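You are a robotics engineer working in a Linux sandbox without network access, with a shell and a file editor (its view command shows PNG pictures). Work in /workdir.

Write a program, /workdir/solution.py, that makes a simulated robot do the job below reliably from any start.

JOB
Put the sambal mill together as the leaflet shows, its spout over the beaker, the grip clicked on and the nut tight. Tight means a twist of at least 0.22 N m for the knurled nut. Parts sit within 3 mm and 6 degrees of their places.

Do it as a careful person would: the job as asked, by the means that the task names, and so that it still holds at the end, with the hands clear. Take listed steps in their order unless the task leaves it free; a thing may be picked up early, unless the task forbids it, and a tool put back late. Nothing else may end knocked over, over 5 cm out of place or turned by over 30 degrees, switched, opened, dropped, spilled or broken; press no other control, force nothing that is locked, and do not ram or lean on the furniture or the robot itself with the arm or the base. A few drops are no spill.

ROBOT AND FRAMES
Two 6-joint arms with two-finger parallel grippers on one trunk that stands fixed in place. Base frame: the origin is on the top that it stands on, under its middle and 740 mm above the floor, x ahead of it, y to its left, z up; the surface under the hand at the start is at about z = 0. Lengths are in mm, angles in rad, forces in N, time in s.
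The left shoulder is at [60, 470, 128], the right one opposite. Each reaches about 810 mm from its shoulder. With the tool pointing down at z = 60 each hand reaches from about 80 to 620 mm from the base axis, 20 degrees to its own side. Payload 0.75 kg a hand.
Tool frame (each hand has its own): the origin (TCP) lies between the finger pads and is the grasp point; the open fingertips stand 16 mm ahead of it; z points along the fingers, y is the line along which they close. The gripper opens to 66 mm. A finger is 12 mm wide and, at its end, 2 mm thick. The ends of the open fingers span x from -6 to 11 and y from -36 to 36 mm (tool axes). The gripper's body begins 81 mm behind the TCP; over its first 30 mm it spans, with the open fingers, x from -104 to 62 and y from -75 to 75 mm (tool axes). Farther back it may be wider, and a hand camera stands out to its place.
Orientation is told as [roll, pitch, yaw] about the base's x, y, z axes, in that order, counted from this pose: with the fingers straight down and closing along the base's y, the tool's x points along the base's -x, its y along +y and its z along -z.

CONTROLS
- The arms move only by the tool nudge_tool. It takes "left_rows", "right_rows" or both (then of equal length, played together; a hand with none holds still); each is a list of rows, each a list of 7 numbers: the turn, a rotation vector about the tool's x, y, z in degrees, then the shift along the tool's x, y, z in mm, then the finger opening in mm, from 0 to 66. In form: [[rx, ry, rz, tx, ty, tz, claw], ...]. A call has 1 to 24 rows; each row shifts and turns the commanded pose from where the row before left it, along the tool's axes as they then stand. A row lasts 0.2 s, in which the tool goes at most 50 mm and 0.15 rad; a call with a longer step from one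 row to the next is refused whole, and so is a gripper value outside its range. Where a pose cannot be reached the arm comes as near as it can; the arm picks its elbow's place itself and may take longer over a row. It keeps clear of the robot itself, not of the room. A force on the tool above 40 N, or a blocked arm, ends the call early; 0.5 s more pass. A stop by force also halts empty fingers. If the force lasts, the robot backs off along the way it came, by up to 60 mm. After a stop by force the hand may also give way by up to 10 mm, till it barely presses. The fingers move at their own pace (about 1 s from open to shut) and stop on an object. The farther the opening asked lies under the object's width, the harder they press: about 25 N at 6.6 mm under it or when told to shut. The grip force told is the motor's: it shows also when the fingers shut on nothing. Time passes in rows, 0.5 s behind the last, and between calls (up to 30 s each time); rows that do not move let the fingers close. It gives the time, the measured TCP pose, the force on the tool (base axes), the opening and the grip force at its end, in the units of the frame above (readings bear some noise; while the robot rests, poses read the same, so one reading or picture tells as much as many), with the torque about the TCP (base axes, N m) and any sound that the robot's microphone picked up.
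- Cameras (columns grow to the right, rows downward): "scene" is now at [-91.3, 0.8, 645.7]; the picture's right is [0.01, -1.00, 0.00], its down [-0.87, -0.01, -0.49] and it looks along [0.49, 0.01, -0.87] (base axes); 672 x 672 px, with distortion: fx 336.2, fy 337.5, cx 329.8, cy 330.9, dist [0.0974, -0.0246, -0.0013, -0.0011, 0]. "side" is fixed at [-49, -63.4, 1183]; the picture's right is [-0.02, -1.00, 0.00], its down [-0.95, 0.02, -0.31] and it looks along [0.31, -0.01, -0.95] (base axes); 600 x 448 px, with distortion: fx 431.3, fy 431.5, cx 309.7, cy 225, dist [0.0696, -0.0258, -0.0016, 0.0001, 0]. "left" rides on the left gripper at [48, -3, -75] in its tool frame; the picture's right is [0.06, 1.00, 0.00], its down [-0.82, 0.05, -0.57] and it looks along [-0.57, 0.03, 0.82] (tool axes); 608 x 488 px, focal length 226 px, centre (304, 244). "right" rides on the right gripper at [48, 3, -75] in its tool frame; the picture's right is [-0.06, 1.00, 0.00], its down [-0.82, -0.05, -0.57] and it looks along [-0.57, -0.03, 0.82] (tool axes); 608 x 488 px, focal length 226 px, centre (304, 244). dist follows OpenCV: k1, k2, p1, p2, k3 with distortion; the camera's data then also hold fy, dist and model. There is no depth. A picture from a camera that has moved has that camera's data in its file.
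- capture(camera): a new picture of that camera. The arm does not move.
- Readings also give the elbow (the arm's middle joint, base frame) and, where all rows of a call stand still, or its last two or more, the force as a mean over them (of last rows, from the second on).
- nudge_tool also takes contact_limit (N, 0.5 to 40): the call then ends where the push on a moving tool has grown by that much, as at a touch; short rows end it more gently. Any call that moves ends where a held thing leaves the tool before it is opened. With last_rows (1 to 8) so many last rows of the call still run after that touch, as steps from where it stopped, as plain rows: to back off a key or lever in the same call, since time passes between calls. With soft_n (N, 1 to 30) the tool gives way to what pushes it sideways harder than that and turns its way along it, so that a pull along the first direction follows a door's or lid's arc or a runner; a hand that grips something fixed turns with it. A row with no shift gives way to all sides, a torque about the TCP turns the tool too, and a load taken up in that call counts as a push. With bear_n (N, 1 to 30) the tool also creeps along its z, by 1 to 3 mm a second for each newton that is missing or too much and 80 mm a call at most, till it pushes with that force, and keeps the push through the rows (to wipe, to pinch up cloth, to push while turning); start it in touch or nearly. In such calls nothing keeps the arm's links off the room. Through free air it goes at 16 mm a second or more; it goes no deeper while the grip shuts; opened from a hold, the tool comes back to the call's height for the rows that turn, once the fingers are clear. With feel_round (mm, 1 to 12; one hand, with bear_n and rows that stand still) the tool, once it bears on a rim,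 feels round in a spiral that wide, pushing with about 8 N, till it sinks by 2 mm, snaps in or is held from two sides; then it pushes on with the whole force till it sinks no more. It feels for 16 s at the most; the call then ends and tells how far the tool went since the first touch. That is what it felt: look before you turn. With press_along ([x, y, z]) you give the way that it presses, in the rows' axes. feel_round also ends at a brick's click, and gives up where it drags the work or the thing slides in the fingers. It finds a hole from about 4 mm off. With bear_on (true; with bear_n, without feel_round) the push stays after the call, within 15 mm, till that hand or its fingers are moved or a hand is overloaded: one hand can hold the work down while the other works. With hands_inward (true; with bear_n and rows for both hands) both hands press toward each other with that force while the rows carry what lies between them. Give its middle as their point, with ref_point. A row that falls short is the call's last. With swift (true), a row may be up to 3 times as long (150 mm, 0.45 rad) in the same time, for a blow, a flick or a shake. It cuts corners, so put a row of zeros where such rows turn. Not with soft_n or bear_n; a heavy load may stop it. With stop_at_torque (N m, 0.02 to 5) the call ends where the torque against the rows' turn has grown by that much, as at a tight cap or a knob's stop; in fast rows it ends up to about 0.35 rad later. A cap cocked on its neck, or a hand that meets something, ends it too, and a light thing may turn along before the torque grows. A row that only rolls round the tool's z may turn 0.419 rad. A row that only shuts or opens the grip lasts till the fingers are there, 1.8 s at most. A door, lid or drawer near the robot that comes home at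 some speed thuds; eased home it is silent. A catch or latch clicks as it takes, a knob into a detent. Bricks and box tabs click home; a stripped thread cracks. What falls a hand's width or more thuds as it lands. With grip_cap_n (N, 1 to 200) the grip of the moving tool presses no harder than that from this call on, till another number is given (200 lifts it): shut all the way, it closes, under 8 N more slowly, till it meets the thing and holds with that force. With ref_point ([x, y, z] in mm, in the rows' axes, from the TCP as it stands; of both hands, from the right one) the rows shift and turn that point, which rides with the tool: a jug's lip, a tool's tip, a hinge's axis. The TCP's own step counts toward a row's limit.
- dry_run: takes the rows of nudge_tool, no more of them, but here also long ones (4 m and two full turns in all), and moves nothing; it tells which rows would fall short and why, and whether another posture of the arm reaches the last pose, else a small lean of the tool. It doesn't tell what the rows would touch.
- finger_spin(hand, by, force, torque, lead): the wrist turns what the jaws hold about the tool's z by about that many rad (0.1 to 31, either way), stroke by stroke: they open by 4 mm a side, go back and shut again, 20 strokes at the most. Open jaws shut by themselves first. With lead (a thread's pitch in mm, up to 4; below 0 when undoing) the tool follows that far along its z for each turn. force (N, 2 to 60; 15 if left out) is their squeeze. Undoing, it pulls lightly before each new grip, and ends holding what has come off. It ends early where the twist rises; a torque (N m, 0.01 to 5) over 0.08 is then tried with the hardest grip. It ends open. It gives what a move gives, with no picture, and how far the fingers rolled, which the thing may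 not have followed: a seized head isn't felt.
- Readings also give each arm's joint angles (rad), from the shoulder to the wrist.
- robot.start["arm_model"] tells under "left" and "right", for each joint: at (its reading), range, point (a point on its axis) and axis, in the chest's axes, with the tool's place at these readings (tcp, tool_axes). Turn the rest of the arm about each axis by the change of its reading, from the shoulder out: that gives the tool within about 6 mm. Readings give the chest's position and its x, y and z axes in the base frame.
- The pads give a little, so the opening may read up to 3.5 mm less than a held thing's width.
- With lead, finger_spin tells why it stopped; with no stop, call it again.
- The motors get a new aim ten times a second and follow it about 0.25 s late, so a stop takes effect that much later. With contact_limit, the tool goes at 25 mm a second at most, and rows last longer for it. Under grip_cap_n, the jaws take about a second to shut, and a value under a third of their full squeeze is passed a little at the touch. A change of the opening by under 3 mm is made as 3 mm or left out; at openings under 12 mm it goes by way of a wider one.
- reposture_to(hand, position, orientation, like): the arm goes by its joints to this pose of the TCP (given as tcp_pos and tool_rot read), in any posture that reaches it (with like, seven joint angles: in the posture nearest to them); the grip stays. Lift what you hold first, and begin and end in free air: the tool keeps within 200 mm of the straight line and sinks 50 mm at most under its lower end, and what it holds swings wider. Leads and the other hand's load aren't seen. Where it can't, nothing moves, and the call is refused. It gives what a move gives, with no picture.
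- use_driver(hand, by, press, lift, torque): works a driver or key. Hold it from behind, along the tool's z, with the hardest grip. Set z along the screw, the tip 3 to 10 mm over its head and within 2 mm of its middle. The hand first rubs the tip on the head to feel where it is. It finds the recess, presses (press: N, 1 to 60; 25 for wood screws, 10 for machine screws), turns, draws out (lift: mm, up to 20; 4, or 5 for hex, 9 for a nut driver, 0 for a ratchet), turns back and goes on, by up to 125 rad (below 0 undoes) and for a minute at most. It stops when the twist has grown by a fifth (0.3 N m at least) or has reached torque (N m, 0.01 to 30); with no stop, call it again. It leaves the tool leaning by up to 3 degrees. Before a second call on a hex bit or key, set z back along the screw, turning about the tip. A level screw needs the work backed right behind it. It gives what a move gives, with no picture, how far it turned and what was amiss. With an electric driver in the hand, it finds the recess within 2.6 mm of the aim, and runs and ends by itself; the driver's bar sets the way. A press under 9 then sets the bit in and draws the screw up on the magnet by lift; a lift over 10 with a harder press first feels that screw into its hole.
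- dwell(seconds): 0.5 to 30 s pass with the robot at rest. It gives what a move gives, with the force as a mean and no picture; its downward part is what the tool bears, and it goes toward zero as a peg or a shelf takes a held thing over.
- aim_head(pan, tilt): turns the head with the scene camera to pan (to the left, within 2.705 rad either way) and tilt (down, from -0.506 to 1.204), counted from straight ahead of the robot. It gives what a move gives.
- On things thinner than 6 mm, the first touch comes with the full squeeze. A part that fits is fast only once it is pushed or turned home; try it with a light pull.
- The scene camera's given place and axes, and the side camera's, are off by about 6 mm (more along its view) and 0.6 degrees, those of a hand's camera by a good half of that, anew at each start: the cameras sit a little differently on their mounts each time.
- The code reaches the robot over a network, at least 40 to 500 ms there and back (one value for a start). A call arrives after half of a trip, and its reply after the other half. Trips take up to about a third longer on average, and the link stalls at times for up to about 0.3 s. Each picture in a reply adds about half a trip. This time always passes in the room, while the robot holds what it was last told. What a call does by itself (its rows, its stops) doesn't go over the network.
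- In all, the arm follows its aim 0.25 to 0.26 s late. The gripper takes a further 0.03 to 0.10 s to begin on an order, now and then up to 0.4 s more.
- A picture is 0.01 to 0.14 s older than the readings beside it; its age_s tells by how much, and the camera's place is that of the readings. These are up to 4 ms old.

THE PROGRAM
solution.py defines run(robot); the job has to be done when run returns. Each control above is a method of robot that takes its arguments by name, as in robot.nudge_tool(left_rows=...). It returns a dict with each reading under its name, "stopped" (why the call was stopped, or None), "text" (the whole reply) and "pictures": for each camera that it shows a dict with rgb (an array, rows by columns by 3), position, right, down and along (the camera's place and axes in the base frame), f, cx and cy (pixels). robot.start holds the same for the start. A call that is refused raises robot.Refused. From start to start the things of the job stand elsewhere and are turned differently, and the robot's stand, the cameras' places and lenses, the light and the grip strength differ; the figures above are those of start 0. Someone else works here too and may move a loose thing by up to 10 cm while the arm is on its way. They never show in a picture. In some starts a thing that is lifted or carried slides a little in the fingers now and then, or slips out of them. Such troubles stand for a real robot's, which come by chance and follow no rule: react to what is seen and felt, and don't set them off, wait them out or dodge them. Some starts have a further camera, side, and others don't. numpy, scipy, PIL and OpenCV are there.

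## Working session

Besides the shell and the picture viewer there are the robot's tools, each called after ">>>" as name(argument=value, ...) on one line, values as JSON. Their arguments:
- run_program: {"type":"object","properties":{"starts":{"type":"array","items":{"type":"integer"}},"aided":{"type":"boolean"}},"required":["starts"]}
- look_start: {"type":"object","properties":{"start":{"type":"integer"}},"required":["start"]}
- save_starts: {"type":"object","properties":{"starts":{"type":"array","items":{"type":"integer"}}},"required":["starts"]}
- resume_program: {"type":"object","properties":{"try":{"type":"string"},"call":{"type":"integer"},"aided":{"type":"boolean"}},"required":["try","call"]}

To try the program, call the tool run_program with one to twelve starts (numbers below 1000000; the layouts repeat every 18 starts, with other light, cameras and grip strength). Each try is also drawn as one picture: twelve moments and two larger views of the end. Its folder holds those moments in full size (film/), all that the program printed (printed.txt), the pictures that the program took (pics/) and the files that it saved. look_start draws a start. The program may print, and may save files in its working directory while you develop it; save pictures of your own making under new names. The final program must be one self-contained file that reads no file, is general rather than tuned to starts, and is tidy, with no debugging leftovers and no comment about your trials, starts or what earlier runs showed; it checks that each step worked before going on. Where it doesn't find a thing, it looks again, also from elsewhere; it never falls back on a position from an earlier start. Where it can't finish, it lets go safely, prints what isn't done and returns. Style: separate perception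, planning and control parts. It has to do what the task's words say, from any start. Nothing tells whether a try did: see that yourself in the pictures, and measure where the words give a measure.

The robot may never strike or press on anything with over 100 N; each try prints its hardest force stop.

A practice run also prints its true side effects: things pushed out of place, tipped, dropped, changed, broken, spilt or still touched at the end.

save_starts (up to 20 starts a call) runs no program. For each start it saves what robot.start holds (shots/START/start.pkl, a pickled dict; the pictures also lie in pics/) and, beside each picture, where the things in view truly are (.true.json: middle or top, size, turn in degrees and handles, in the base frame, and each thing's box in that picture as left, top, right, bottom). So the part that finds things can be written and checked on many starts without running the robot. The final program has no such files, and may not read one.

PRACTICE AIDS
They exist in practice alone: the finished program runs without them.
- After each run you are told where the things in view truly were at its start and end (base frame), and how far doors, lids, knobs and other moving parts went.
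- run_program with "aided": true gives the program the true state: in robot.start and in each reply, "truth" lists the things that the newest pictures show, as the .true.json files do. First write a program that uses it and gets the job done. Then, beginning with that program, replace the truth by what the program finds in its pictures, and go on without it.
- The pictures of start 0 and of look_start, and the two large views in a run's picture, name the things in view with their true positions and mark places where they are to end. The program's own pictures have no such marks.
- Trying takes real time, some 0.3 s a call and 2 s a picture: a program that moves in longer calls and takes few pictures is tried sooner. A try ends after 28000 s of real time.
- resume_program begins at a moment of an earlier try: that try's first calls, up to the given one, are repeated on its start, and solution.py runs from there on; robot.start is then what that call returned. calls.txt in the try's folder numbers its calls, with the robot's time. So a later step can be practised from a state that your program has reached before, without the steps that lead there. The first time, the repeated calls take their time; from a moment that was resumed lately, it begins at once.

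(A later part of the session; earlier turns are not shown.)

```bash
cd /workdir/dev/src; cat d_survey* e_hand* e_world*
```

```text
# ======================================================================================================
# Perception: finding the things on the table
# ======================================================================================================

TABLE_X, TABLE_Y, CELL = (-190.0, 720.0), (-580.0, 580.0), 2.5
TABLE_GRID = np.stack(np.meshgrid(np.arange(*TABLE_X, CELL), np.arange(*TABLE_Y, CELL), indexing='ij'), -1)

# Of each part: its colour, the radius and height of its bulk, and the yaws at which it looks different.
LOOKS = {'beaker': ('grey', 26, 36, (0,)), 'pan': ('grey', 52, 20, range(0, 360, 12)),
         'stone': ('dark', 28, 14, range(0, 90, 15)), 'spacer': ('brass', 9, 6, (0,)),
         'runner': ('dark', 29, 18, (0, 15, 30, 45)), 'hopper': ('grey', 48, 36, (0,)),
         'crank': ('green', 16, 9, range(0, 360, 8)), 'spring': ('grey', 10, 9, (0,)), 'nut': ('brass', 16, 9, (0,)),
         'grip': ('wood', 16, 14, range(0, 360, 15))}
RESTING_DOUBT = (6, 6, 2, 0.6, 0.6, 6)
LYING = frame((0, 0, 14.0), turn('y', -84)) @ frame((0, 0, -24))


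def at_rest(name):
    """A part's pose on the table, before it is shifted and turned."""
    return LYING if name == 'grip' else np.eye(4)


def settled(name, pose, eye):
    """The pose moved along the line of sight till the part is within a millimetre of the table, if it is near it."""
    height = carry(pose, SHAPES[name].cloud)[:, 2].min()
    sight = middle_of(name, pose) - eye
    return shifted(pose, sight / sight[2] * (np.clip(height, -1, 1) - height)) if height < 7 else pose


def ramp(values, low, high):
    return np.clip((values - low) / (high - low), 0, 1).astype(np.float32)


def from_above(view, layer, z):
    """A layer of the picture, laid out on the table's grid at this height."""
    pixels = view.project(np.dstack([TABLE_GRID, np.full(TABLE_GRID.shape[:2], z)])).astype(np.float32)
    return cv2.remap(layer.astype(np.float32), pixels[..., 0], pixels[..., 1], cv2.INTER_LINEAR)


def colour_layers(view):
    """How much each pixel looks like each material, judged against the bare table around it."""
    tone = np.log(cv2.GaussianBlur(view.rgb.astype(np.float32), (0, 0), 0.7) + 3)
    tone = np.dstack([tone.mean(2), tone[..., 0] - tone[..., 1], tone[..., 1] - tone[..., 2]])
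    spots = view.project(np.dstack([TABLE_GRID, np.zeros(TABLE_GRID.shape[:2])])[20:-80:3, 40:-40:3].reshape(-1, 3))
    spots = np.round(spots[view.shows(spots)]).astype(np.intp)
    table = np.median(tone[spots[:, 1], spots[:, 0]], 0)
    for limits in ((0.3, 0.06, 0.08), (0.12, 0.04, 0.05)):
        bare = ((np.abs(tone - table) < limits).all(2) & ~view.blocked).astype(np.float32)[..., None]
        sums = cv2.blur(cv2.blur(np.dstack([tone * bare, bare]), (61, 61)), (61, 61))
        table = (sums[..., :3] + 0.02 * table) / (sums[..., 3:] + 0.02)
    light, red, yellow = np.moveaxis(tone - table, 2, 0)
    grey = ramp(np.abs(red), 0.16, 0.1) * ramp(yellow, 0.16, 0.08) * ramp(light + 2 * yellow, -0.16, -0.36)
    layers = {'grey': grey, 'dark': grey * ramp(light, -0.35, -0.55), 'green': ramp(red, -0.12, -0.25),
              'brass': ramp(yellow - red, 0.05, 0.2) * ramp(red, -0.02, 0.05),
              'wood': ramp(red, 0.16, 0.28) * ramp(red, 0.9, 0.7) * ramp(yellow - red, 0.15, 0.0),
              'any': np.maximum(ramp(light, -0.25, -0.45), ramp(np.hypot(red, yellow), 0.12, 0.2))}
    return {name: layer * ~view.blocked for name, layer in layers.items()}


def peaks(scores, count, floor, apart):
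    """Table positions of the highest local peaks."""
    found = np.argwhere((scores == ndimage.maximum_filter(scores, int(apart / CELL))) & (scores > floor))
    found = found[np.argsort(-scores[found[:, 0], found[:, 1]])[:count]]
    return TABLE_GRID[found[:, 0], found[:, 1]]


def disc_mean(grid, radius):
    size = 2 * int(round(radius / CELL)) + 1
    disc = cv2.getStructuringElement(cv2.MORPH_ELLIPSE, (size, size)).astype(np.float32)
    return cv2.filter2D(grid, -1, disc / disc.sum())


def covered_by(view, things, border):
    return np.any([silhouette(view, shape, pose, border) for shape, pose in things], 0)


def find_base(view):
    """The base's fit in a picture of the whole table, or None."""
    green = from_above(view, colour_layers(view)['green'], PLATE_TOP)
    middles = peaks(disc_mean(green, 70), 1, 0.3, 100)
    if not len(middles):
        return None
    starts = [standing(*middles[0], 0, yaw) @ frame((25, 0, 0)) for yaw in range(0, 360, 6)]
    bare = Group([(SHAPES[name], np.eye(4), 1.0) for name in ('base', 'spindle')])
    fit = seek_shape(view, bare, starts, (10, 10, 6, 0.7, 0.7, 4), 36, ROBOT_BODY, keep=5)
    return fit if fit.score > 0.3 else None


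def find_leaflet(view, base):
    """The pose of the leaflet, which leans somewhere behind the base, or None."""
    starts = [standing(base[0, 3] + 200, y, 0, yaw) @ frame(axes=turn('y', 26))
              for y in (-280, 0, 280) for yaw in (-4, 0, 4)]
    fit = seek_shape(view, SHAPES['leaflet'], starts, (10, 10, 4, 0.7, 2, 4), 145, keep=5)
    return fit.pose if fit.score > 0.3 else None


def find_clutter(view, known):
    """Points that stand for whatever else lies on the table."""
    strange = colour_layers(view)['any'] * ~covered_by(view, known, 9)
    cells = TABLE_GRID[::4, ::4][(disc_mean(from_above(view, strange, 10), 8) > 0.5)[::4, ::4]]
    return np.vstack([np.c_[cells, np.full(len(cells), z)] for z in (10, 30, 50)])


class Search:
    """Seeks parts in one picture; known lists the (shape, pose) of all that stands fixed."""

    def __init__(self, view, known):
        self.view, self.known, self.free = view, known, ~covered_by(view, known, 2)
        self.layers = {name: layer * self.free for name, layer in colour_layers(view).items()}

    def shown(self, name, pose):
        """The share of a part so placed that the picture would show."""
        pixels = self.view.project(carry(pose, SHAPES[name].cloud))
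        at = np.round(pixels[self.view.shows(pixels)]).astype(np.intp)
        return self.free[at[:, 1], at[:, 0]].sum() / len(pixels)

    def merit(self, name, fit):
        """How well the edges and the colours inside and round a fit bear it out."""
        outline, near, wide = (silhouette(self.view, SHAPES[name], fit.pose, border) for border in (0, 2, 5))
        inside, outside = outline & self.free & ~self.view.blocked, wide & ~near
        if not inside.any() or not outside.any():
            return 0.0
        layer = self.layers[LOOKS[name][0]]
        filled = min(1.0, layer[inside].mean() / 0.45)
        return fit.score * min(1.0, 1.6 * self.shown(name, fit.pose)) * filled * (1 - layer[outside].mean()) ** 2

    def recheck(self, name, pose):
        """(merit, name, pose) of a part near where it is supposed to be."""
        fit = seek_shape(self.view, SHAPES[name], [pose], RESTING_DOUBT, 9, self.known, keep=2)
        return self.merit(name, fit), name, fit.pose

    def sightings(self, name):
        """(merit, name, pose) wherever the part may be."""
        colour, radius, height, _ = LOOKS[name]
        grid = from_above(self.view, self.layers[colour], height)
        around = from_above(self.view, np.maximum(self.layers[colour], self.layers['any']), height)
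        near, wide = 1.1 * radius + 5, 1.5 * radius + 14
        rim = (disc_mean(around, wide) * wide ** 2 - disc_mean(around, near) * near ** 2) / (wide ** 2 - near ** 2)
        starts = [standing(x, y) @ at_rest(name)
                  for x, y in peaks(disc_mean(grid, radius) - rim, 5, 0.12, 2 * radius)]
        fits = [seek_resting(self.view, name, start, 10 + 0.15 * radius, self.known) for start in starts]
        return [(self.merit(name, fit), name, fit.pose) for fit in fits]


def share_out(found):
    """Gives each part at most one (merit, pose) and each place at most one part, so that the merits add up best."""
    names, places, best = sorted({name for _, name, _ in found}), [], {}
    for merit, name, pose in sorted(found, key=lambda entry: -entry[0]):
        middle = middle_of(name, pose)[:2]
        near = [np.linalg.norm(middle - place) < 0.7 * (LOOKS[name][1] + radius) + 8 for place, radius in places]
        if not any(near):
            places.append((middle, LOOKS[name][1]))
        if merit > 0.25:
            best.setdefault((names.index(name), (near + [True]).index(True)), (merit, pose))
    merits = np.zeros((len(names), len(places)))
    for at, (merit, _) in best.items():
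        merits[at] = merit ** 2
    return {names[row]: best[row, column] for row, column in zip(*linear_sum_assignment(-merits))
            if (row, column) in best}


def middle_of(name, pose):
    return carry(pose, (0, 0, SHAPES[name].high[2] / 2))


def seek_resting(view, name, start, reach, others, doubt=RESTING_DOUBT):
    """Seeks a part that rests on the table near the start, at any yaw."""
    middle = middle_of(name, start)
    starts = [frame(middle, turn('z', yaw)) @ shifted(start, -middle) for yaw in LOOKS[name][3]]
    return seek_shape(view, SHAPES[name], starts, doubt, reach, others, keep=3 if len(starts) < 5 else 6)
# ======================================================================================================
# Perception: the hands' cameras
# ======================================================================================================

# Corners of the +y finger when shut: front and back of the tip, and a point up each of those two edges.
FINGER = np.array([(7.7, 0.3, 17.7), (-2.0, 0.0, 16.4), (16.4, 21.4, -27.0), (-25.6, 6.6, -48.1)])


def finger_corners(opening):
    return [(FINGER + (0, opening / 2, 0)) * (1, sign, 1) for sign in (-1, 1)]


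def mask_fingers(view, hand, opening):
    """Marks the pixels that the fingers and their rail cover."""
    covered = np.zeros(view.blocked.shape, np.uint8)
    covered[-25:] = 1
    for corners, border in zip(finger_corners(opening), (0, view.size[0])):
        front, back, upper, lower = view.project(carry(hand, corners))
        outline = [back, front, upper, (border, upper[1] - 6), (border, view.size[1]), (lower[0], view.size[1]), lower]
        cv2.fillPoly(covered, [np.round(outline).astype(np.int32)], 1)
    view.blocked = cv2.dilate(covered, np.ones((5, 5), np.uint8)) > 0


def doubt_from_camera(camera, pose, shift, swing):
    """The covariance of a thing's pose that comes from doubt about the camera's place and axes."""
    lever = np.eye(6)
    lever[:3, 3:] = np.radians(np.cross(np.eye(3), pose[:3, 3] - camera[:3, 3])).T
    return lever @ np.diag(np.repeat([shift, swing], 3) ** 2.0) @ lever.T


def fit_mount(picture, mount, opening):
    """Fits the fingers in a hand camera's picture; gives the fit's merit and the camera's true pose on the hand."""
    view, fingers = View(picture), Shape(1.5)
    view.pose = mount
    for front, back, upper, lower in finger_corners(opening):
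        for start, end in ((front, back), (front, upper), (back, lower)):
            fingers.line(start + 0.05 * (end - start), start + 0.88 * (end - start))
    doubt = doubt_from_camera(mount, np.eye(4), 3.5, 0.3)
    fit = seek_shape(view, fingers, [frame((0, 0, z)) for z in range(-9, 10, 3)], doubt, 9, keep=5)
    fit = fit_shape(view, fingers, fit.pose, doubt, spreads=(1.3, 1.0, 0.9), prior=np.eye(4))
    step = step_between(np.eye(4), fit.pose)
    return fit.score - 0.003 * step @ np.linalg.solve(doubt, step), inverse(fit.pose) @ mount


class Calibration:
    """The offsets of the arms' joint readings and the base's place, as the hands' sights of the base tell them."""

    def __init__(self, base):
        self.prior = np.r_[base[:2, 3], yaw_of(base), np.zeros(12)]
        self.state, self.sights, self.mounts = self.prior, [], {}

    @property
    def base(self):
        return standing(*self.state[:2], 0, self.state[2])

    def offsets(self, side, state=None):
        first = 3 if side == 'left' else 9
        return (self.state if state is None else state)[first:first + 6]

    def count(self, side):
        return sum(sight[0] == side for sight in self.sights)

    def add(self, side, joints, mount, view, fit):
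        """Takes in a fit of the base, made with the arm at these joint angles and the camera so placed on it."""
        self.mounts[side] = mount
        doubt = 4 * fit.covariance + doubt_from_camera(view.pose, fit.pose, 1.0, 0.25)
        self.sights.append((side, joints - self.offsets(side), inverse(view.pose) @ fit.pose,
                            np.linalg.cholesky(np.linalg.inv(doubt)).T))
        self.state = least_squares(self._misfit, self.state, loss='soft_l1', f_scale=2.0, max_nfev=12).x

    def _misfit(self, state):
        base = standing(*state[:2], 0, state[2])
        misses = [weight @ step_between(tool_pose(side, read + self.offsets(side, state)) @ self.mounts[side] @ seen, base)
                  for side, read, seen, weight in self.sights]
        return np.concatenate(misses + [(state - self.prior) / np.r_[8, 8, 1.5, np.full(12, 1.8)]])


def upright(pose):
    """The pose with its tilt taken out."""
    return frame(pose[:3, 3], aligning(pose[:3, 2], UP) @ pose[:3, :3])


def without_spin(pose, like):
    """The pose turned about its own z till it differs from the other by a tilt alone."""
    return frame(pose[:3, 3], aligning(like[:3, 2], pose[:3, 2]) @ like[:3, :3])


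def seek_held(view, name, hand, held, doubt, others):
    """Fits a part in the fingers; held is its supposed pose in the hand's frame and doubt is in the hand's axes.
    Where the picture agrees much better with a part that has visibly slid, that fit is given."""
    shape, pose = SHAPES[name], hand @ held
    lever = np.eye(6)
    lever[:3, 3:] = np.radians(np.cross(np.eye(3), pose[:3, 3] - carry(hand, (3, 0, 10)))).T
    lever = lever @ np.kron(np.eye(2), hand[:3, :3])
    near, far = (lever @ np.diag(np.square(sizes)) @ lever.T for sizes in (doubt, (4, 0.8, 4, 2, 8, 2)))
    firm = probe_shape(view, shape, pose, near, near, others, tries=100, keep=2)
    slid = probe_shape(view, shape, pose, far, far, others, tries=500, keep=5)
    moved = Trace(view, shape, firm.pose, others).distance(firm.pose, slid.pose)
    say('  firm/slid', firm.score, slid.score, moved, step_between(firm.pose, slid.pose), level=2)
    fit = slid if slid.score > firm.score + 0.08 and moved > 1.0 else firm
    if name in ROUND:
        fit.pose = without_spin(fit.pose, pose)
    return fit
# ======================================================================================================
# Perception: what is where
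# ======================================================================================================

class World:
    """What is known of the things: loose parts in the robot's frame, fitted ones in the frame of the mill's base."""

    def __init__(self):
        self.calibration = Calibration(standing(0, 0))
        self.furniture, self.clutter = list(ROBOT_BODY), np.zeros((0, 3))
        self.fitted, self.loose, self.merits, self.missed = {}, {}, {}, []

    @property
    def base(self):
        return self.calibration.base

    def standing_fast(self, *but):
        """(shape, pose) of the furniture and of the mill as far as it is built."""
        return self.furniture + [(SHAPES[name], self.base @ pose) for name, pose in self.fitted.items()
                                 if name not in but]

    def lying_loose(self, *but):
        return [(SHAPES[name], pose) for name, pose in self.loose.items() if name not in but]

    def things(self, *but):
        return self.standing_fast(*but) + self.lying_loose(*but)

    def mill(self, **weights):
        """The mill as one shape. Fitted parts have some play, so their edges count little unless asked for."""
        weights = {'base': 1.0, 'spindle': 2.0, **weights}
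        return Group([(SHAPES[name], pose, weights.get(name, 0.3)) for name, pose in self.fitted.items()])

    def find_mill(self, view):
        """Finds the bare base and the leaflet in a picture of the whole table; tells whether the base is there."""
        fit = find_base(view)
        if fit is not None:
            self.calibration = Calibration(fit.pose)
            self.fitted = {'base': np.eye(4), 'spindle': np.eye(4)}
            leaflet = find_leaflet(view, fit.pose)
            self.furniture = ROBOT_BODY + ([] if leaflet is None else [(SHAPES['leaflet'], leaflet)])
        return fit is not None

    def sight_mill(self, view, pose, doubt, reach, others=(), **weights):
        """Fits the mill within reach of a pose: first its body, then with the spindle, which is thin enough to be
        mistaken by its own width."""
        others, body = [*ROBOT_BODY[:2], *self.lying_loose(), *others], self.mill(**{**weights, 'spindle': 0.0})
        far = reach > 20
        fit = seek_shape(view, body, spun(pose, (-5, 0, 5) if far else (0,)), doubt, reach, others, 6 if far else 2)
        fit = fit_shape(view, body, fit.pose, doubt, others, (1.3, 1.0, 0.9), pose)
        fit = probe_shape(view, self.mill(**weights), fit.pose, 9 * fit.covariance, doubt, others, pose)
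        say('mill', fit.score, fit.length, 'tip', carry(fit.pose, UP * SPINDLE_TOP) - carry(pose, UP * SPINDLE_TOP), step_between(pose, fit.pose)[3:])
        show(view, 'mill', fit.pose, others, self.fitted)
        return fit if fit.score > 0.4 and fit.length > 120 else None

    def survey(self, view, names, from_afar):
        """Brings the places of the named parts up to date from a picture. From afar, a part is not believed to be
        where a close look has failed to find it."""
        search, found = Search(view, self.standing_fast() + self.lying_loose(*names)), []
        for name in names:
            if name in self.loose:
                if search.shown(name, self.loose[name]) < 0.6:
                    continue
                found.append(search.recheck(name, self.loose[name]))
                if found[-1][0] > max(0.75 * self.merits.get(name, 0.0), 0.35):
                    continue
            found += search.sightings(name)
        found = [(merit, name, pose) for merit, name, pose in found if not (from_afar and any(
            name == other and np.linalg.norm(pose[:2, 3] - spot) < 15 for other, spot in self.missed))]
        for name, (merit, pose) in share_out(found).items():
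            say('  seen', name, merit, pose[:3, 3], level=2)
            self.loose[name], self.merits[name] = settled(name, pose, view.eye), merit

    def sight_loose(self, view, name, reach):
        """Fits a loose part within reach of its known place and notes the fit."""
        start, others = self.loose[name], self.things(name)
        doubt = (8, 8, 1.2, 0.6, 0.6, 6)
        fit = seek_resting(view, name, start, reach, others, doubt) if reach > 10 else \
            seek_shape(view, SHAPES[name], [start], doubt, reach, others, keep=2)
        fit = probe_shape(view, SHAPES[name], fit.pose, np.diag(np.square((1, 1, 1, 0.2, 0.2, 4))), doubt, others,
                          tries=100, keep=2)
        spin = rotvec(fit.pose[:3, :3] @ start[:3, :3].T)[2]
        period = 0 if name in ROUND and name != 'grip' else {'stone': 90, 'runner': 60}.get(name, 360)
        pose = frame(fit.pose[:3, 3], turn('z', wrap(spin, period) if period else 0) @ start[:3, :3])
        pose = settled(name, pose, view.eye)
        say('part', name, fit.score, fit.length, step_between(start, pose), np.sqrt(np.diag(fit.covariance))[:3])
        show(view, name, fit.pose, others)
        if fit.score < 0.45:
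            self.missed.append((name, self.loose.pop(name)[:2, 3]))
            raise Trouble(f'the {name} is not where it was')
        self.loose[name] = pose

    def sight_turn(self, view, name, base, span, others=()):
        """Notes how a fitted part is turned about the spindle, within that span of how it was."""
        others = [(SHAPES[other], base @ pose) for other, pose in self.fitted.items() if other != name] + list(others)
        shape, place, doubt = SHAPES[name], self.fitted[name], (0.7, 0.7, 1.2, 0.7, 0.7, 3)
        centred = fit_shape(view, shape, base @ place, doubt, others, (1.5, 1.2, 0.9)).pose
        starts = spun(centred, np.arange(-span, span, 2.5))
        starts.sort(key=lambda start: -Trace(view, shape, start, others).score(start, 1.0))
        fit = max((fit_shape(view, shape, start, doubt, others, (1.5, 1.2, 0.9, 0.9)) for start in starts[:4]),
                  key=lambda entry: entry.evidence)
        yaw = yaw_of(inverse(base) @ fit.pose)
        say('turn', name, fit.score, fit.length, wrap(yaw - yaw_of(place)))
        show(view, name, fit.pose, others)
        if fit.score > 0.5 and fit.length > 150:
            self.fitted[name] = standing(*place[:3, 3], yaw)

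    def sight_fitted(self, view, name, base, place):
        """Fits a part near its place on the mill, or stuck above it; the fit's pose is in the base's frame."""
        others = [(SHAPES[other], base @ pose) for other, pose in self.fitted.items() if other != name]
        fits = [probe_shape(view, SHAPES[name], shifted(base @ place, UP * lift), np.diag(np.square((1, 1, 2, 1, 1, 4))),
                            (1.2, 1.2, 3, 2, 2, 5), others, tries=80, keep=2) for lift in (0, 6, 12)]
        fit = max(fits, key=lambda entry: entry.score + 0.04 * (entry is fits[0]))
        say('fitted', name, [entry.score for entry in fits], fit.length, step_between(base @ place, fit.pose), np.sqrt(np.diag(fit.covariance)))
        show(view, name, fit.pose, others)
        fit.pose = inverse(base) @ (without_spin(fit.pose, base @ place) if name in ROUND else fit.pose)
        return fit
```

```bash
cd /workdir/dev/src; cat f_kin* g_clear* h_grasps*
```

```text
# ======================================================================================================
# Planning: the arms' kinematics
# ======================================================================================================

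SHOULDERS = {'left': np.array([60.0, 470.0, 128.0]), 'right': np.array([60.0, -470.0, 128.0])}
JOINT_LOW = np.array([-170.0, -100.0, 6.0, -170.0, 10.0, -171.0])
JOINT_HIGH = np.array([170.0, 66.0, 172.0, 170.0, 122.0, 171.0])
UPPER_ARM, FOREARM, HAND = np.array([60.0, 0.0, 300.0]), 300.0, 200.0
TOOL_DOWN = np.diag([-1.0, 1.0, -1.0])


def about_z_then_y(first, second):
    a, b = np.radians(first), np.radians(second)
    ca, sa, cb, sb = np.cos(a), np.sin(a), np.cos(b), np.sin(b)
    return np.array([[ca * cb, -sa, ca * sb], [sa * cb, ca, sa * sb], [-sb, 0.0, cb]])


def arm_points(side, joints):
    """Elbow, wrist and tool pose at these joint angles."""
    elbow = SHOULDERS[side] + about_z_then_y(joints[0], joints[1]) @ UPPER_ARM
    forearm = about_z_then_y(joints[0], joints[1] + joints[2])
    wrist = elbow + FOREARM * forearm[:, 2]
    axes = forearm @ about_z_then_y(joints[3], joints[4]) @ about_z_then_y(joints[5], 0.0)
    return elbow, wrist, frame(wrist + HAND * axes[:, 2], axes)


def tool_pose(side, joints):
    return arm_points(side, joints)[2]


def joints_for(side, pose):
    """Joint angles for a tool pose, elbow up; a pose out of reach gives the stretched arm."""
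    wrist = pose[:3, 3] - HAND * pose[:3, 2] - SHOULDERS[side]
    upper, crook = np.linalg.norm(UPPER_ARM), np.arctan2(UPPER_ARM[0], UPPER_ARM[2])
    bend = np.arccos(np.clip((wrist @ wrist - upper ** 2 - FOREARM ** 2) / (2 * upper * FOREARM), -1, 1))
    lean = np.arctan2(np.hypot(wrist[0], wrist[1]), wrist[2]) \
        - np.arctan2(FOREARM * np.sin(bend), upper + FOREARM * np.cos(bend))
    heading = np.arctan2(wrist[1], wrist[0])
    hand = about_z_then_y(np.degrees(heading), np.degrees(lean + bend)).T @ pose[:3, :3]
    return np.degrees([heading, lean - crook, bend + crook, np.arctan2(hand[1, 2], hand[0, 2]),
                       np.arccos(np.clip(hand[2, 2], -1, 1)), np.arctan2(hand[2, 1], -hand[2, 0])])


def joint_room(joints):
    """Degrees to the nearest joint limit or to the stretched elbow; below zero the pose is not to be had."""
    return min((joints - JOINT_LOW).min(), (JOINT_HIGH - joints).min(), joints[2] - 30.0)


def hand_axes(azimuth, lean, camera_up=False):
    """Fingers that lean from straight down toward the azimuth and close level, across that direction."""
    return about_z_then_y(azimuth, -lean) @ about_z_then_y(180.0 * camera_up, 0.0) @ TOOL_DOWN
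# ======================================================================================================
# Planning: keeping clear of things
# ======================================================================================================

# Boxes (x0, x1, y0, y1, z0, z1) round the gripper's rail, motor, wrist and what is mounted on it.
HAND_BOXES = [(-20, 20, -75, 75, -98, -81), (-24, 24, -26, 26, -160, -98), (-25, 25, -35, 35, -222, -160),
              (-104, -58, -22, 22, -128, -106), (-60, -20, -22, 22, -135, -112), (44, 62, -10, 10, -94, -74),
              (20, 50, -10, 10, -98, -84)]
FAR_ENOUGH, FOREARM_RADIUS = 40.0, 42.0
# The robot keeps its hands out of this room round the mast and round the foot of each arm.
KEEP_OUT = [(Shape().lathe([(0, 0), (55, 0), (55, 52), (0, 52)]).prism(regular(4, 74), 46, 116), standing(0, 0)),
            (Shape().prism(regular(4, 50), 0, 450), frame((-10, 0, 105), turn('y', -19))),
            *((Shape().lathe([(0, 0), (114, 0), (114, 86), (76, 92), (74, 160), (0, 160)]), standing(*shoulder[:2]))
              for shoulder in SHOULDERS.values())]


def box_corners(x0, x1, y0, y1, z0, z1):
    return np.array([(x, y, z) for x in (x0, x1) for y in (y0, y1) for z in (z0, z1)], float)


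class Bulk:
    """The room that the hand takes up at an opening, with the corners of a load, as convex pieces."""

    def __init__(self, opening, load=None):
        wedge = np.vstack([box_corners(-2.5, 8, 0, 2, 17, 17), box_corners(-18, 16.4, 0, 22, -27, -27)])
        root = np.vstack([box_corners(-27, 20, 5, 25, -25, -25), box_corners(-27, 20, 5, 38, -81, -81)])
        fingers = [(piece + (0, opening / 2, 0)) * (1, sign, 1) for piece in (wedge, root) for sign in (-1, 1)]
        pieces = fingers + [box_corners(*box) for box in HAND_BOXES] + ([] if load is None else [load])
        self.corners, self.body = np.vstack(pieces), np.vstack(pieces[2:])
        self.low, self.high = self.corners.min(0) - FAR_ENOUGH, self.corners.max(0) + FAR_ENOUGH
        self.planes = np.concatenate([np.resize(np.unique(ConvexHull(piece).equations.round(4), axis=0), (6, 4))
                                      for piece in pieces]).astype(np.float32)

    def gap_to(self, points):
        """The least distance to points given in the hand's frame."""
        points = points[((points > self.low) & (points < self.high)).all(1)].astype(np.float32)
        beyond = self.planes[:, :3] @ points.T + self.planes[:, 3:]
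        return float(beyond.reshape(len(self.planes) // 6, 6, -1).max(1).min(initial=FAR_ENOUGH))


@lru_cache
def empty_hand(opening):
    return Bulk(opening)


def load_corners(name, pose):
    """The corners of a box round a part at this pose."""
    return carry(pose, box_corners(*np.c_[SHAPES[name].low, SHAPES[name].high].ravel()))


class Obstacles:
    """Points on everything that an arm must not touch."""

    def __init__(self, things, clutter=np.zeros((0, 3))):
        self.points = np.vstack([carry(pose, shape.cloud) for shape, pose in things + KEEP_OUT] + [clutter])
        self.tree, self.tall = cKDTree(self.points), self.points[self.points[:, 2] > 100][::3]

    def gap(self, side, joints, bulk, tips_too=True):
        """The least distance of hand and forearm from the points and from the table."""
        elbow, wrist, pose = arm_points(side, joints)
        near = self.points[self.tree.query_ball_point(carry(pose, (-15, 0, -70)), 190.0, return_sorted=False)]
        along = np.clip((self.tall - elbow) @ (wrist - elbow) / FOREARM ** 2, 0, 1)
        forearm = np.linalg.norm(self.tall - elbow - along[:, None] * (wrist - elbow), axis=1).min(initial=200.0)
        table = carry(pose, bulk.corners if tips_too else bulk.body)[:, 2].min()
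        return min(bulk.gap_to(carry(inverse(pose), near)), forearm - FOREARM_RADIUS, table)


def meets_robot(name, pose):
    """Whether a part so placed would reach well into the robot's body."""
    points = carry(pose, SHAPES[name].cloud)
    return any(shape.holds(carry(inverse(place), points)).mean() > 0.05 for shape, place in ROBOT_BODY)


def is_free(side, pose, opening, obstacles, margin):
    """Whether the arm reaches the pose and keeps that margin there."""
    joints = joints_for(side, pose)
    return joint_room(joints) > 0 and obstacles.gap(side, joints, empty_hand(round(opening))) > margin


def joint_line(side, start, end, step, swing=7.5):
    """Joint angles from start (left out) to end, so close that the tool goes at most step mm and swing degrees."""
    poses = [tool_pose(side, start + share * (end - start)) for share in np.linspace(0, 1, 9)]
    moves = np.array([step_between(a, b) for a, b in zip(poses, poses[1:])])
    count = max(np.linalg.norm(moves[:, :3], axis=1).max() * 8 / step, np.abs(end - start).max() / 10,
                np.linalg.norm(moves[:, 3:], axis=1).max() * 8 / swing, 1)
    return list(np.linspace(start, end, int(np.ceil(count)) + 1)[1:])


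def find_route(side, start, end, bulk, obstacles):
    """Joint angles to pass on the way to end that keep a margin, which grows from what the two ends allow."""
    ends = [(tool_pose(side, joints), obstacles.gap(side, joints, bulk) - 2) for joints in (start, end)]

    def free(a, b):
        for joints in joint_line(side, a, b, 15.0, 5.0):
            pose = tool_pose(side, joints)
            need = min(margin, *(gap + growth * np.linalg.norm(pose[:3, 3] - at[:3, 3]) for at, gap in ends))
            if obstacles.gap(side, joints, bulk) < need:
                return False
        return True

    def moved(pose, shift):
        return joints_for(side, shifted(pose, shift))

    chance = np.random.default_rng(0)
    for margin, growth in ((25.0, 0.15), (16.0, 0.06), (9.0, 0.02)):
        if free(start, end):
            return [end]
        for count in range(160):
            spread = min(count * 3.0, 110.0)
            first, last = (moved(pose, chance.normal(0, spread, 3) * (1, 1, 0) + UP * chance.uniform(0, 330 - min(
                pose[2, 3], 270))) for pose, _ in ends)
            middle = moved(tool_pose(side, (start + end) / 2), chance.normal(0, spread, 3) + UP * chance.uniform(20, 160))
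            for stops in ([middle], [first], [last], [first, last]):
                route = [start, *stops, end]
                if min(map(joint_room, stops)) > 0 and all(map(free, route, route[1:])):
                    return route[1:]
    raise Trouble('there is no free way for the arm')
# ======================================================================================================
# Planning: how to hold and move each part
# ======================================================================================================

class Grasp(NamedTuple):
    """Width between the pads, opening on the way, fingertip height on the part, the hand's leans (best first),
    the radius of the wall that is pinched (0: across the middle), the bearings that the part allows, how far along
    the part's x it is taken and what speaks against it."""
    width: float
    opening: float
    height: float
    leans: tuple
    wall: float = 0.0
    bearings: tuple = tuple(range(0, 360, 15))
    along: float = 0.0
    penalty: float = 0.0


class Hold(NamedTuple):
    """The hand's pose in a part's frame, with the width, opening and penalty of that grasp."""
    pose: np.ndarray
    width: float
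    opening: float
    penalty: float

    @property
    def let_go(self):
        return min(self.opening, self.width + 14.0)

    def narrowed(self):
        return self._replace(opening=min(self.opening, self.width + 11.0))


# Grasps without leans only serve to move a part on the table.
NUT_WIDTH = 33.6
GRASPS = {'beaker': [Grasp(52.5, 66, 18, (28, 10, 45)), Grasp(2, 18, 36, (20, 35), 26.4, penalty=2.0)],
          'pan': [Grasp(3, 22, 9, (20, 30, 10, 40), 53.5)],
          'stone': [Grasp(58, 66, 13, (41,))], 'spacer': [Grasp(18, 36, 2.5, (43,))],
          'runner': [Grasp(25, 46, 36, (28, 38)), Grasp(25, 46, 56, (), penalty=0.7)],
          'hopper': [Grasp(3, 20, 37, (20, 30, 40), 49.5)],
          'crank': [Grasp(34, 52, 3, (28, 38), 0, (-30, -15, 0, 15, 30, 150, 165, 180, 195, 210)),
                    Grasp(16, 34, 3, (), 0, (0, 180), 34, 0.5)],
          'spring': [Grasp(17, 38, 4, (28, 38))], 'nut': [Grasp(NUT_WIDTH, 52, 3, (28, 38))],
          'grip': [Grasp(29.6, 50, 4, (), 0, (0, 180), -11), Grasp(23, 44, 4, (), 0, (0, 180), 12, 0.8),
                   Grasp(48, 66, 4, (), 0, (90, 270), 0, 1.5)]}
ROUGH_STYLES = [(0, False), (20, False), (35, False), (50, False), (20, True), (35, True), (45, True)]
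HOVER, FINGERTIPS = 90.0, np.array([2.75, 0.0, 17.0])


def hand_at(spot, bearing, lean, camera_up=True):
    """The hand's pose with the lowest corners of its fingertips on either side of the spot."""
    axes = hand_axes(bearing, lean, camera_up)
    corner = 2.75 + (-5.25 if camera_up else 5.25) * min(lean / 20, 1)
    return frame(spot - axes @ (corner, 0, 17), axes)


def holds_for(name, rough=False):
    """The holds with which a part can be fitted or, if rough, moved on the table."""
    if name == 'grip' and not rough:
        return [Hold(frame(UP * 35, hand_axes(180, lean, True)) @ frame((-2.75, 0, -10)), 29.6, 50, 0.3 * rank)
                for rank, lean in enumerate((50, 60, 70, 80))]
    holds = []
    for grasp in GRASPS[name]:
        styles = ROUGH_STYLES if rough else [(lean, True) for lean in grasp.leans]
        for (rank, (lean, camera_up)), bearing, wall in product(enumerate(styles), grasp.bearings,
                                                                {grasp.wall, -grasp.wall}):
            spot = turn('z', bearing) @ (0, wall, grasp.height) + (grasp.along, 0, 0)
            poor_view = 0.3 * rank + abs(wrap(bearing, 180)) / 30 * (name == 'crank')
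            if name != 'pan' or spot[0] > -0.6 * grasp.wall:
                holds.append(Hold(inverse(at_rest(name)) @ hand_at(spot, bearing, lean, camera_up), grasp.width,
                                  grasp.opening, grasp.penalty + poor_view * (not rough)))
    return holds


class Move(NamedTuple):
    """An arm takes a part with this hold and brings it to the goal pose: its final one, or one on the table."""
    cost: float
    side: str
    hold: Hold
    goal: np.ndarray
    final: bool = True


class Access:
    """Rates how well an arm can go straight down to a hand pose from a given height above it. Poses like those
    that have been tried in vain cost more."""

    def __init__(self, obstacles, rise, least_gap, tried=()):
        self.obstacles, self.least_gap, self.known = obstacles, least_gap, {}
        self.lifts, self.tried = np.linspace(0, rise, 2 + int(rise / 45)), tried

    def rate(self, side, pose, opening):
        """(cost, joint angles at the top), or None."""
        key = side, opening, (pose[:3] * (20, 20, 20, 0.5)).round().astype(int).tobytes()
            self.known[key] = self._rate(side, pose, empty_hand(opening))

    def _rate(self, side, pose, bulk):
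        way = [joints_for(side, shifted(pose, UP * lift)) for lift in self.lifts]
        room, gap = min(map(joint_room, way)), FAR_ENOUGH
        if room < 0 or np.abs(np.diff(way, axis=0)).max() > 30:
            return None
        for joints in way:
            gap = min(gap, self.obstacles.gap(side, joints, bulk, tips_too=False))
            if gap < self.least_gap:
                return None
        repeats = sum(np.linalg.norm(step_between(pose, other) / (25, 25, 25, 16, 16, 16)) < 1 for other in self.tried)
        tightness = 0.7 * max(self.least_gap, 2) * np.exp(-(gap - self.least_gap) / 5)
        return 2.5 * np.exp(-room / 12) + tightness + 1.2 * repeats, way[-1]


def best_move(start, goals, holds, taking, placing):
    """The cheapest move from the start pose to one of the (penalty, goal pose), or None."""
    moves = []
    for side, hold in product(SHOULDERS, holds):
        if joint_room(joints_for(side, start @ hold.pose)) < 0:
            continue
        ends = [(extra, goal, placing.rate(side, goal @ hold.pose, hold.let_go)) for extra, goal in goals]
        ends = [end for end in ends if end[2]]
        begin = taking.rate(side, start @ hold.pose, hold.opening) if ends else None
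        moves += [Move(hold.penalty + extra + begin[0] + cost + np.abs(joints - begin[1]).max() / 300, side, hold, goal)
                  for extra, goal, (cost, joints) in (ends if begin else ())]
    return min(moves, key=lambda move: move.cost, default=None)


def free_places(name, obstacles, near, spacing, yaws):
    """For spots on the table, the nearest first, the poses in which the part can rest there with room round it."""
    low = cKDTree(obstacles.points[obstacles.points[:, 2] < 120, :2])
    spots = np.array([(x, y) for x in range(60, 481, spacing) for y in range(-325, 326, spacing)], float)
    spots = spots[low.query(spots)[0] > LOOKS[name][1] + 22]
    for spot in spots[np.argsort(np.linalg.norm(spots - near, axis=1))]:
        places = [standing(*spot, 0, yaw) @ at_rest(name) for yaw in yaws]
        places = [place for place in places if low.query(carry(place, SHAPES[name].cloud[::3])[:, :2])[0].min() > 20]
        if places:
            yield places


def plan_move(name, start, goals, rise, obstacles, tried=()):
    """The move that brings a part to one of its goals or, where that is awkward, to a handier place on the table."""
    holds, rough = holds_for(name), holds_for(name, rough=True)
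    for margin in (5.0, 1.0, -2.0):
        moves = moves_for(name, start, goals, holds, rough, Access(obstacles, HOVER, margin, tried),
                          Access(obstacles, rise, margin - 3, tried))
        if moves:
            return min(moves, key=lambda move: move.cost)
        holds, rough = [hold.narrowed() for hold in holds], [hold.narrowed() for hold in rough]
    raise Trouble(f'neither arm can get at the {name}')


def moves_for(name, start, goals, holds, rough, taking, placing):
    """The direct move, if there is one, and where that is not handy some that take the part elsewhere first."""
    direct = best_move(start, goals, holds, taking, placing)
    if direct and direct.cost < 6:
        return [direct]
    moves = [direct._replace(cost=direct.cost - 2)] if direct else []
    holds = [hold for hold in holds
             if any(placing.rate(side, goal @ hold.pose, hold.let_go) for side in SHOULDERS for _, goal in goals)]
    rough = [hold for hold in rough if any(taking.rate(side, start @ hold.pose, hold.opening) for side in SHOULDERS)]
    any_yaw, halfway = len(goals) > 12 and name != 'grip', (start[:2, 3] + goals[0][1][:2, 3]) / 2
    for places in islice(free_places(name, taking.obstacles, halfway, 50, range(0, 360, 30)), 36 * bool(rough)):
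        onward = [best_move(place, goals, holds, taking, placing) for place in places[:1 if any_yaw else None]]
        onward = [(move.cost, place) for move, place in zip(onward * len(places), places) if move]
        relay = best_move(start, onward, rough, taking, taking) if onward else None
        if relay:
            moves.append(relay._replace(final=False))
            if relay.cost < 3 or len(moves) > 4:
                break
    return moves


def resting_place(side, load, obstacles, near):
    """A pose on the table in which an arm can put down its load."""
    access, choices = Access(obstacles, HOVER, 5.0), []
    for places in free_places(load.name, obstacles, near, 25, range(0, 360, 20)):
        rated = [(access.rate(side, place @ load.hold.pose, load.hold.let_go), place) for place in places]
        choices += [(rating[0], place) for rating, place in rated if rating]
        if any(cost < 1.5 for cost, _ in choices):
            break
    if not choices:
        raise Trouble(f'there is no place to put the {load.name} down')
    return min(choices, key=lambda choice: choice[0])[1]


def viewpoints(side, target, mount, obstacles, distance, height):
    """Joint angles from which the hand's camera looks down at the target, with the fingertips at least that high."""
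    found, bulk = [], empty_hand(66)
    for lean, camera_up in ((0, False), (15, False), (10, True), (30, True), (45, True)):
        for bearing in range(0, 360, 20):
            axes = hand_axes(bearing, lean, camera_up)
            sight = axes @ mount[:3, :3] @ unit((0, -0.25, 1))
            pose = frame(target - distance * sight - axes @ mount[:3, 3], axes)
            pose[2, 3] = max(pose[2, 3], height + 17)
            joints = joints_for(side, pose)
            if joint_room(joints) > 8 and obstacles.gap(side, joints, bulk) > 35:
                found.append(joints)
    return found


def lookout(side, hand, radius, obstacles):
    """A pose above a grasp, drawn back so far that the fingers do not hide a part of that radius."""
    back = -unit(hand[:3, 0] * (1, 1, 0))
    for share in (1.0, 0.6, 0.3):
        pose = shifted(hand, UP * HOVER + back * share * (radius + 30))
        if is_free(side, pose, 66, obstacles, 20):
            return pose
    return shifted(hand, UP * HOVER)


def side_looks(side, view, mount, hand, load, spot, obstacles):
    """Two level shifts of the hand, small and well apart, at which its camera sees the spot past the load."""
    view, choices = copy(view), []
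    rim = spot + np.c_[circle(8, 6), np.zeros(len(circle(8, 6)))]
    for angle in range(0, 360, 20):
        for distance in range(14, 70, 5):
            pose = shifted(hand, turn('z', angle) @ (distance, 0, 0))
            view.pose, back = pose @ mount, inverse(pose @ load.pose)
            hidden = SHAPES[load.name].hides(carry(back, rim), carry(back, view.eye)) | ~view.shows(view.project(rim))
            if not hidden.any() and is_free(side, pose, load.hold.width, obstacles, 8):
                choices.append((joint_room(joints_for(side, pose)), pose[:3, 3] - hand[:3, 3]))
                break
    enough = min(12.0, max([room for room, _ in choices], default=0.0) - 8)
    choices = [shift for room, shift in choices if room > max(enough, 0.0)]
    if not choices:
        raise Trouble(f'the {load.name} hides its place from the camera')
    near = min(choices, key=np.linalg.norm)
    return max(choices, key=lambda shift: np.linalg.norm(shift - near) - 0.9 * np.linalg.norm(shift)), near


class Stroke(NamedTuple):
    """An arm turns the nut clockwise, with the hand at this lean, through these bearings."""
    side: str
    lean: float
    bearings: np.ndarray

    def poses(self, nut):
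        """The hand's poses for a nut whose underside has its middle at that point."""
        return [hand_at(nut + UP * 2.0, bearing, self.lean, False) for bearing in self.bearings]


def plan_stroke(tip, obstacles):
    """The handiest stroke for a nut that starts at the spindle's tip: wide, and with the hand nearly upright."""
    strokes, bulk, bearings = [], empty_hand(NUT_WIDTH + 18), np.arange(540, -180, -7.5)
    for side in SHOULDERS:
        for lean in range(0, 50, 8):
            high, low = ([joints_for(side, pose) for pose in Stroke(side, lean, bearings).poses(tip + UP * lift)]
                         for lift in (10, -25))
            run = []
            for bearing, a, b, before in zip(bearings, high, low, high[:1] + high):
                fine = min(joint_room(a), joint_room(b)) > 5 and np.abs(a - before).max() < 12
                run = run + [bearing] if fine and obstacles.gap(side, b, bulk) > 0 else []
                if 8 < len(run) < 25:
                    strokes.append(Stroke(side, lean, np.array(run)))
    if not strokes:
        raise Trouble('neither arm can turn the nut')
    return max(strokes, key=lambda stroke: 7.5 * len(stroke.bearings) - 2.5 * stroke.lean)


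def plan_press(top, obstacles):
    """The side and the pose in which shut fingers bear on a point from above, in the plane where the arm is stiff."""
    access, choices = Access(obstacles, 45, -1.0), []
    for side, shoulder in SHOULDERS.items():
        bearing = np.degrees(np.arctan2(top[1] - shoulder[1], top[0] - shoulder[0]))
        for lean in range(0, 50, 7):
            pose = hand_at(top, bearing, lean, False)
            rating = access.rate(side, shifted(pose, UP * 5), 0)
            choices += [(rating[0] + lean / 25, side, pose)] if rating else []
    if not choices:
        raise Trouble('neither arm can press on the grip')
    return min(choices, key=lambda choice: choice[0])[1:]
```

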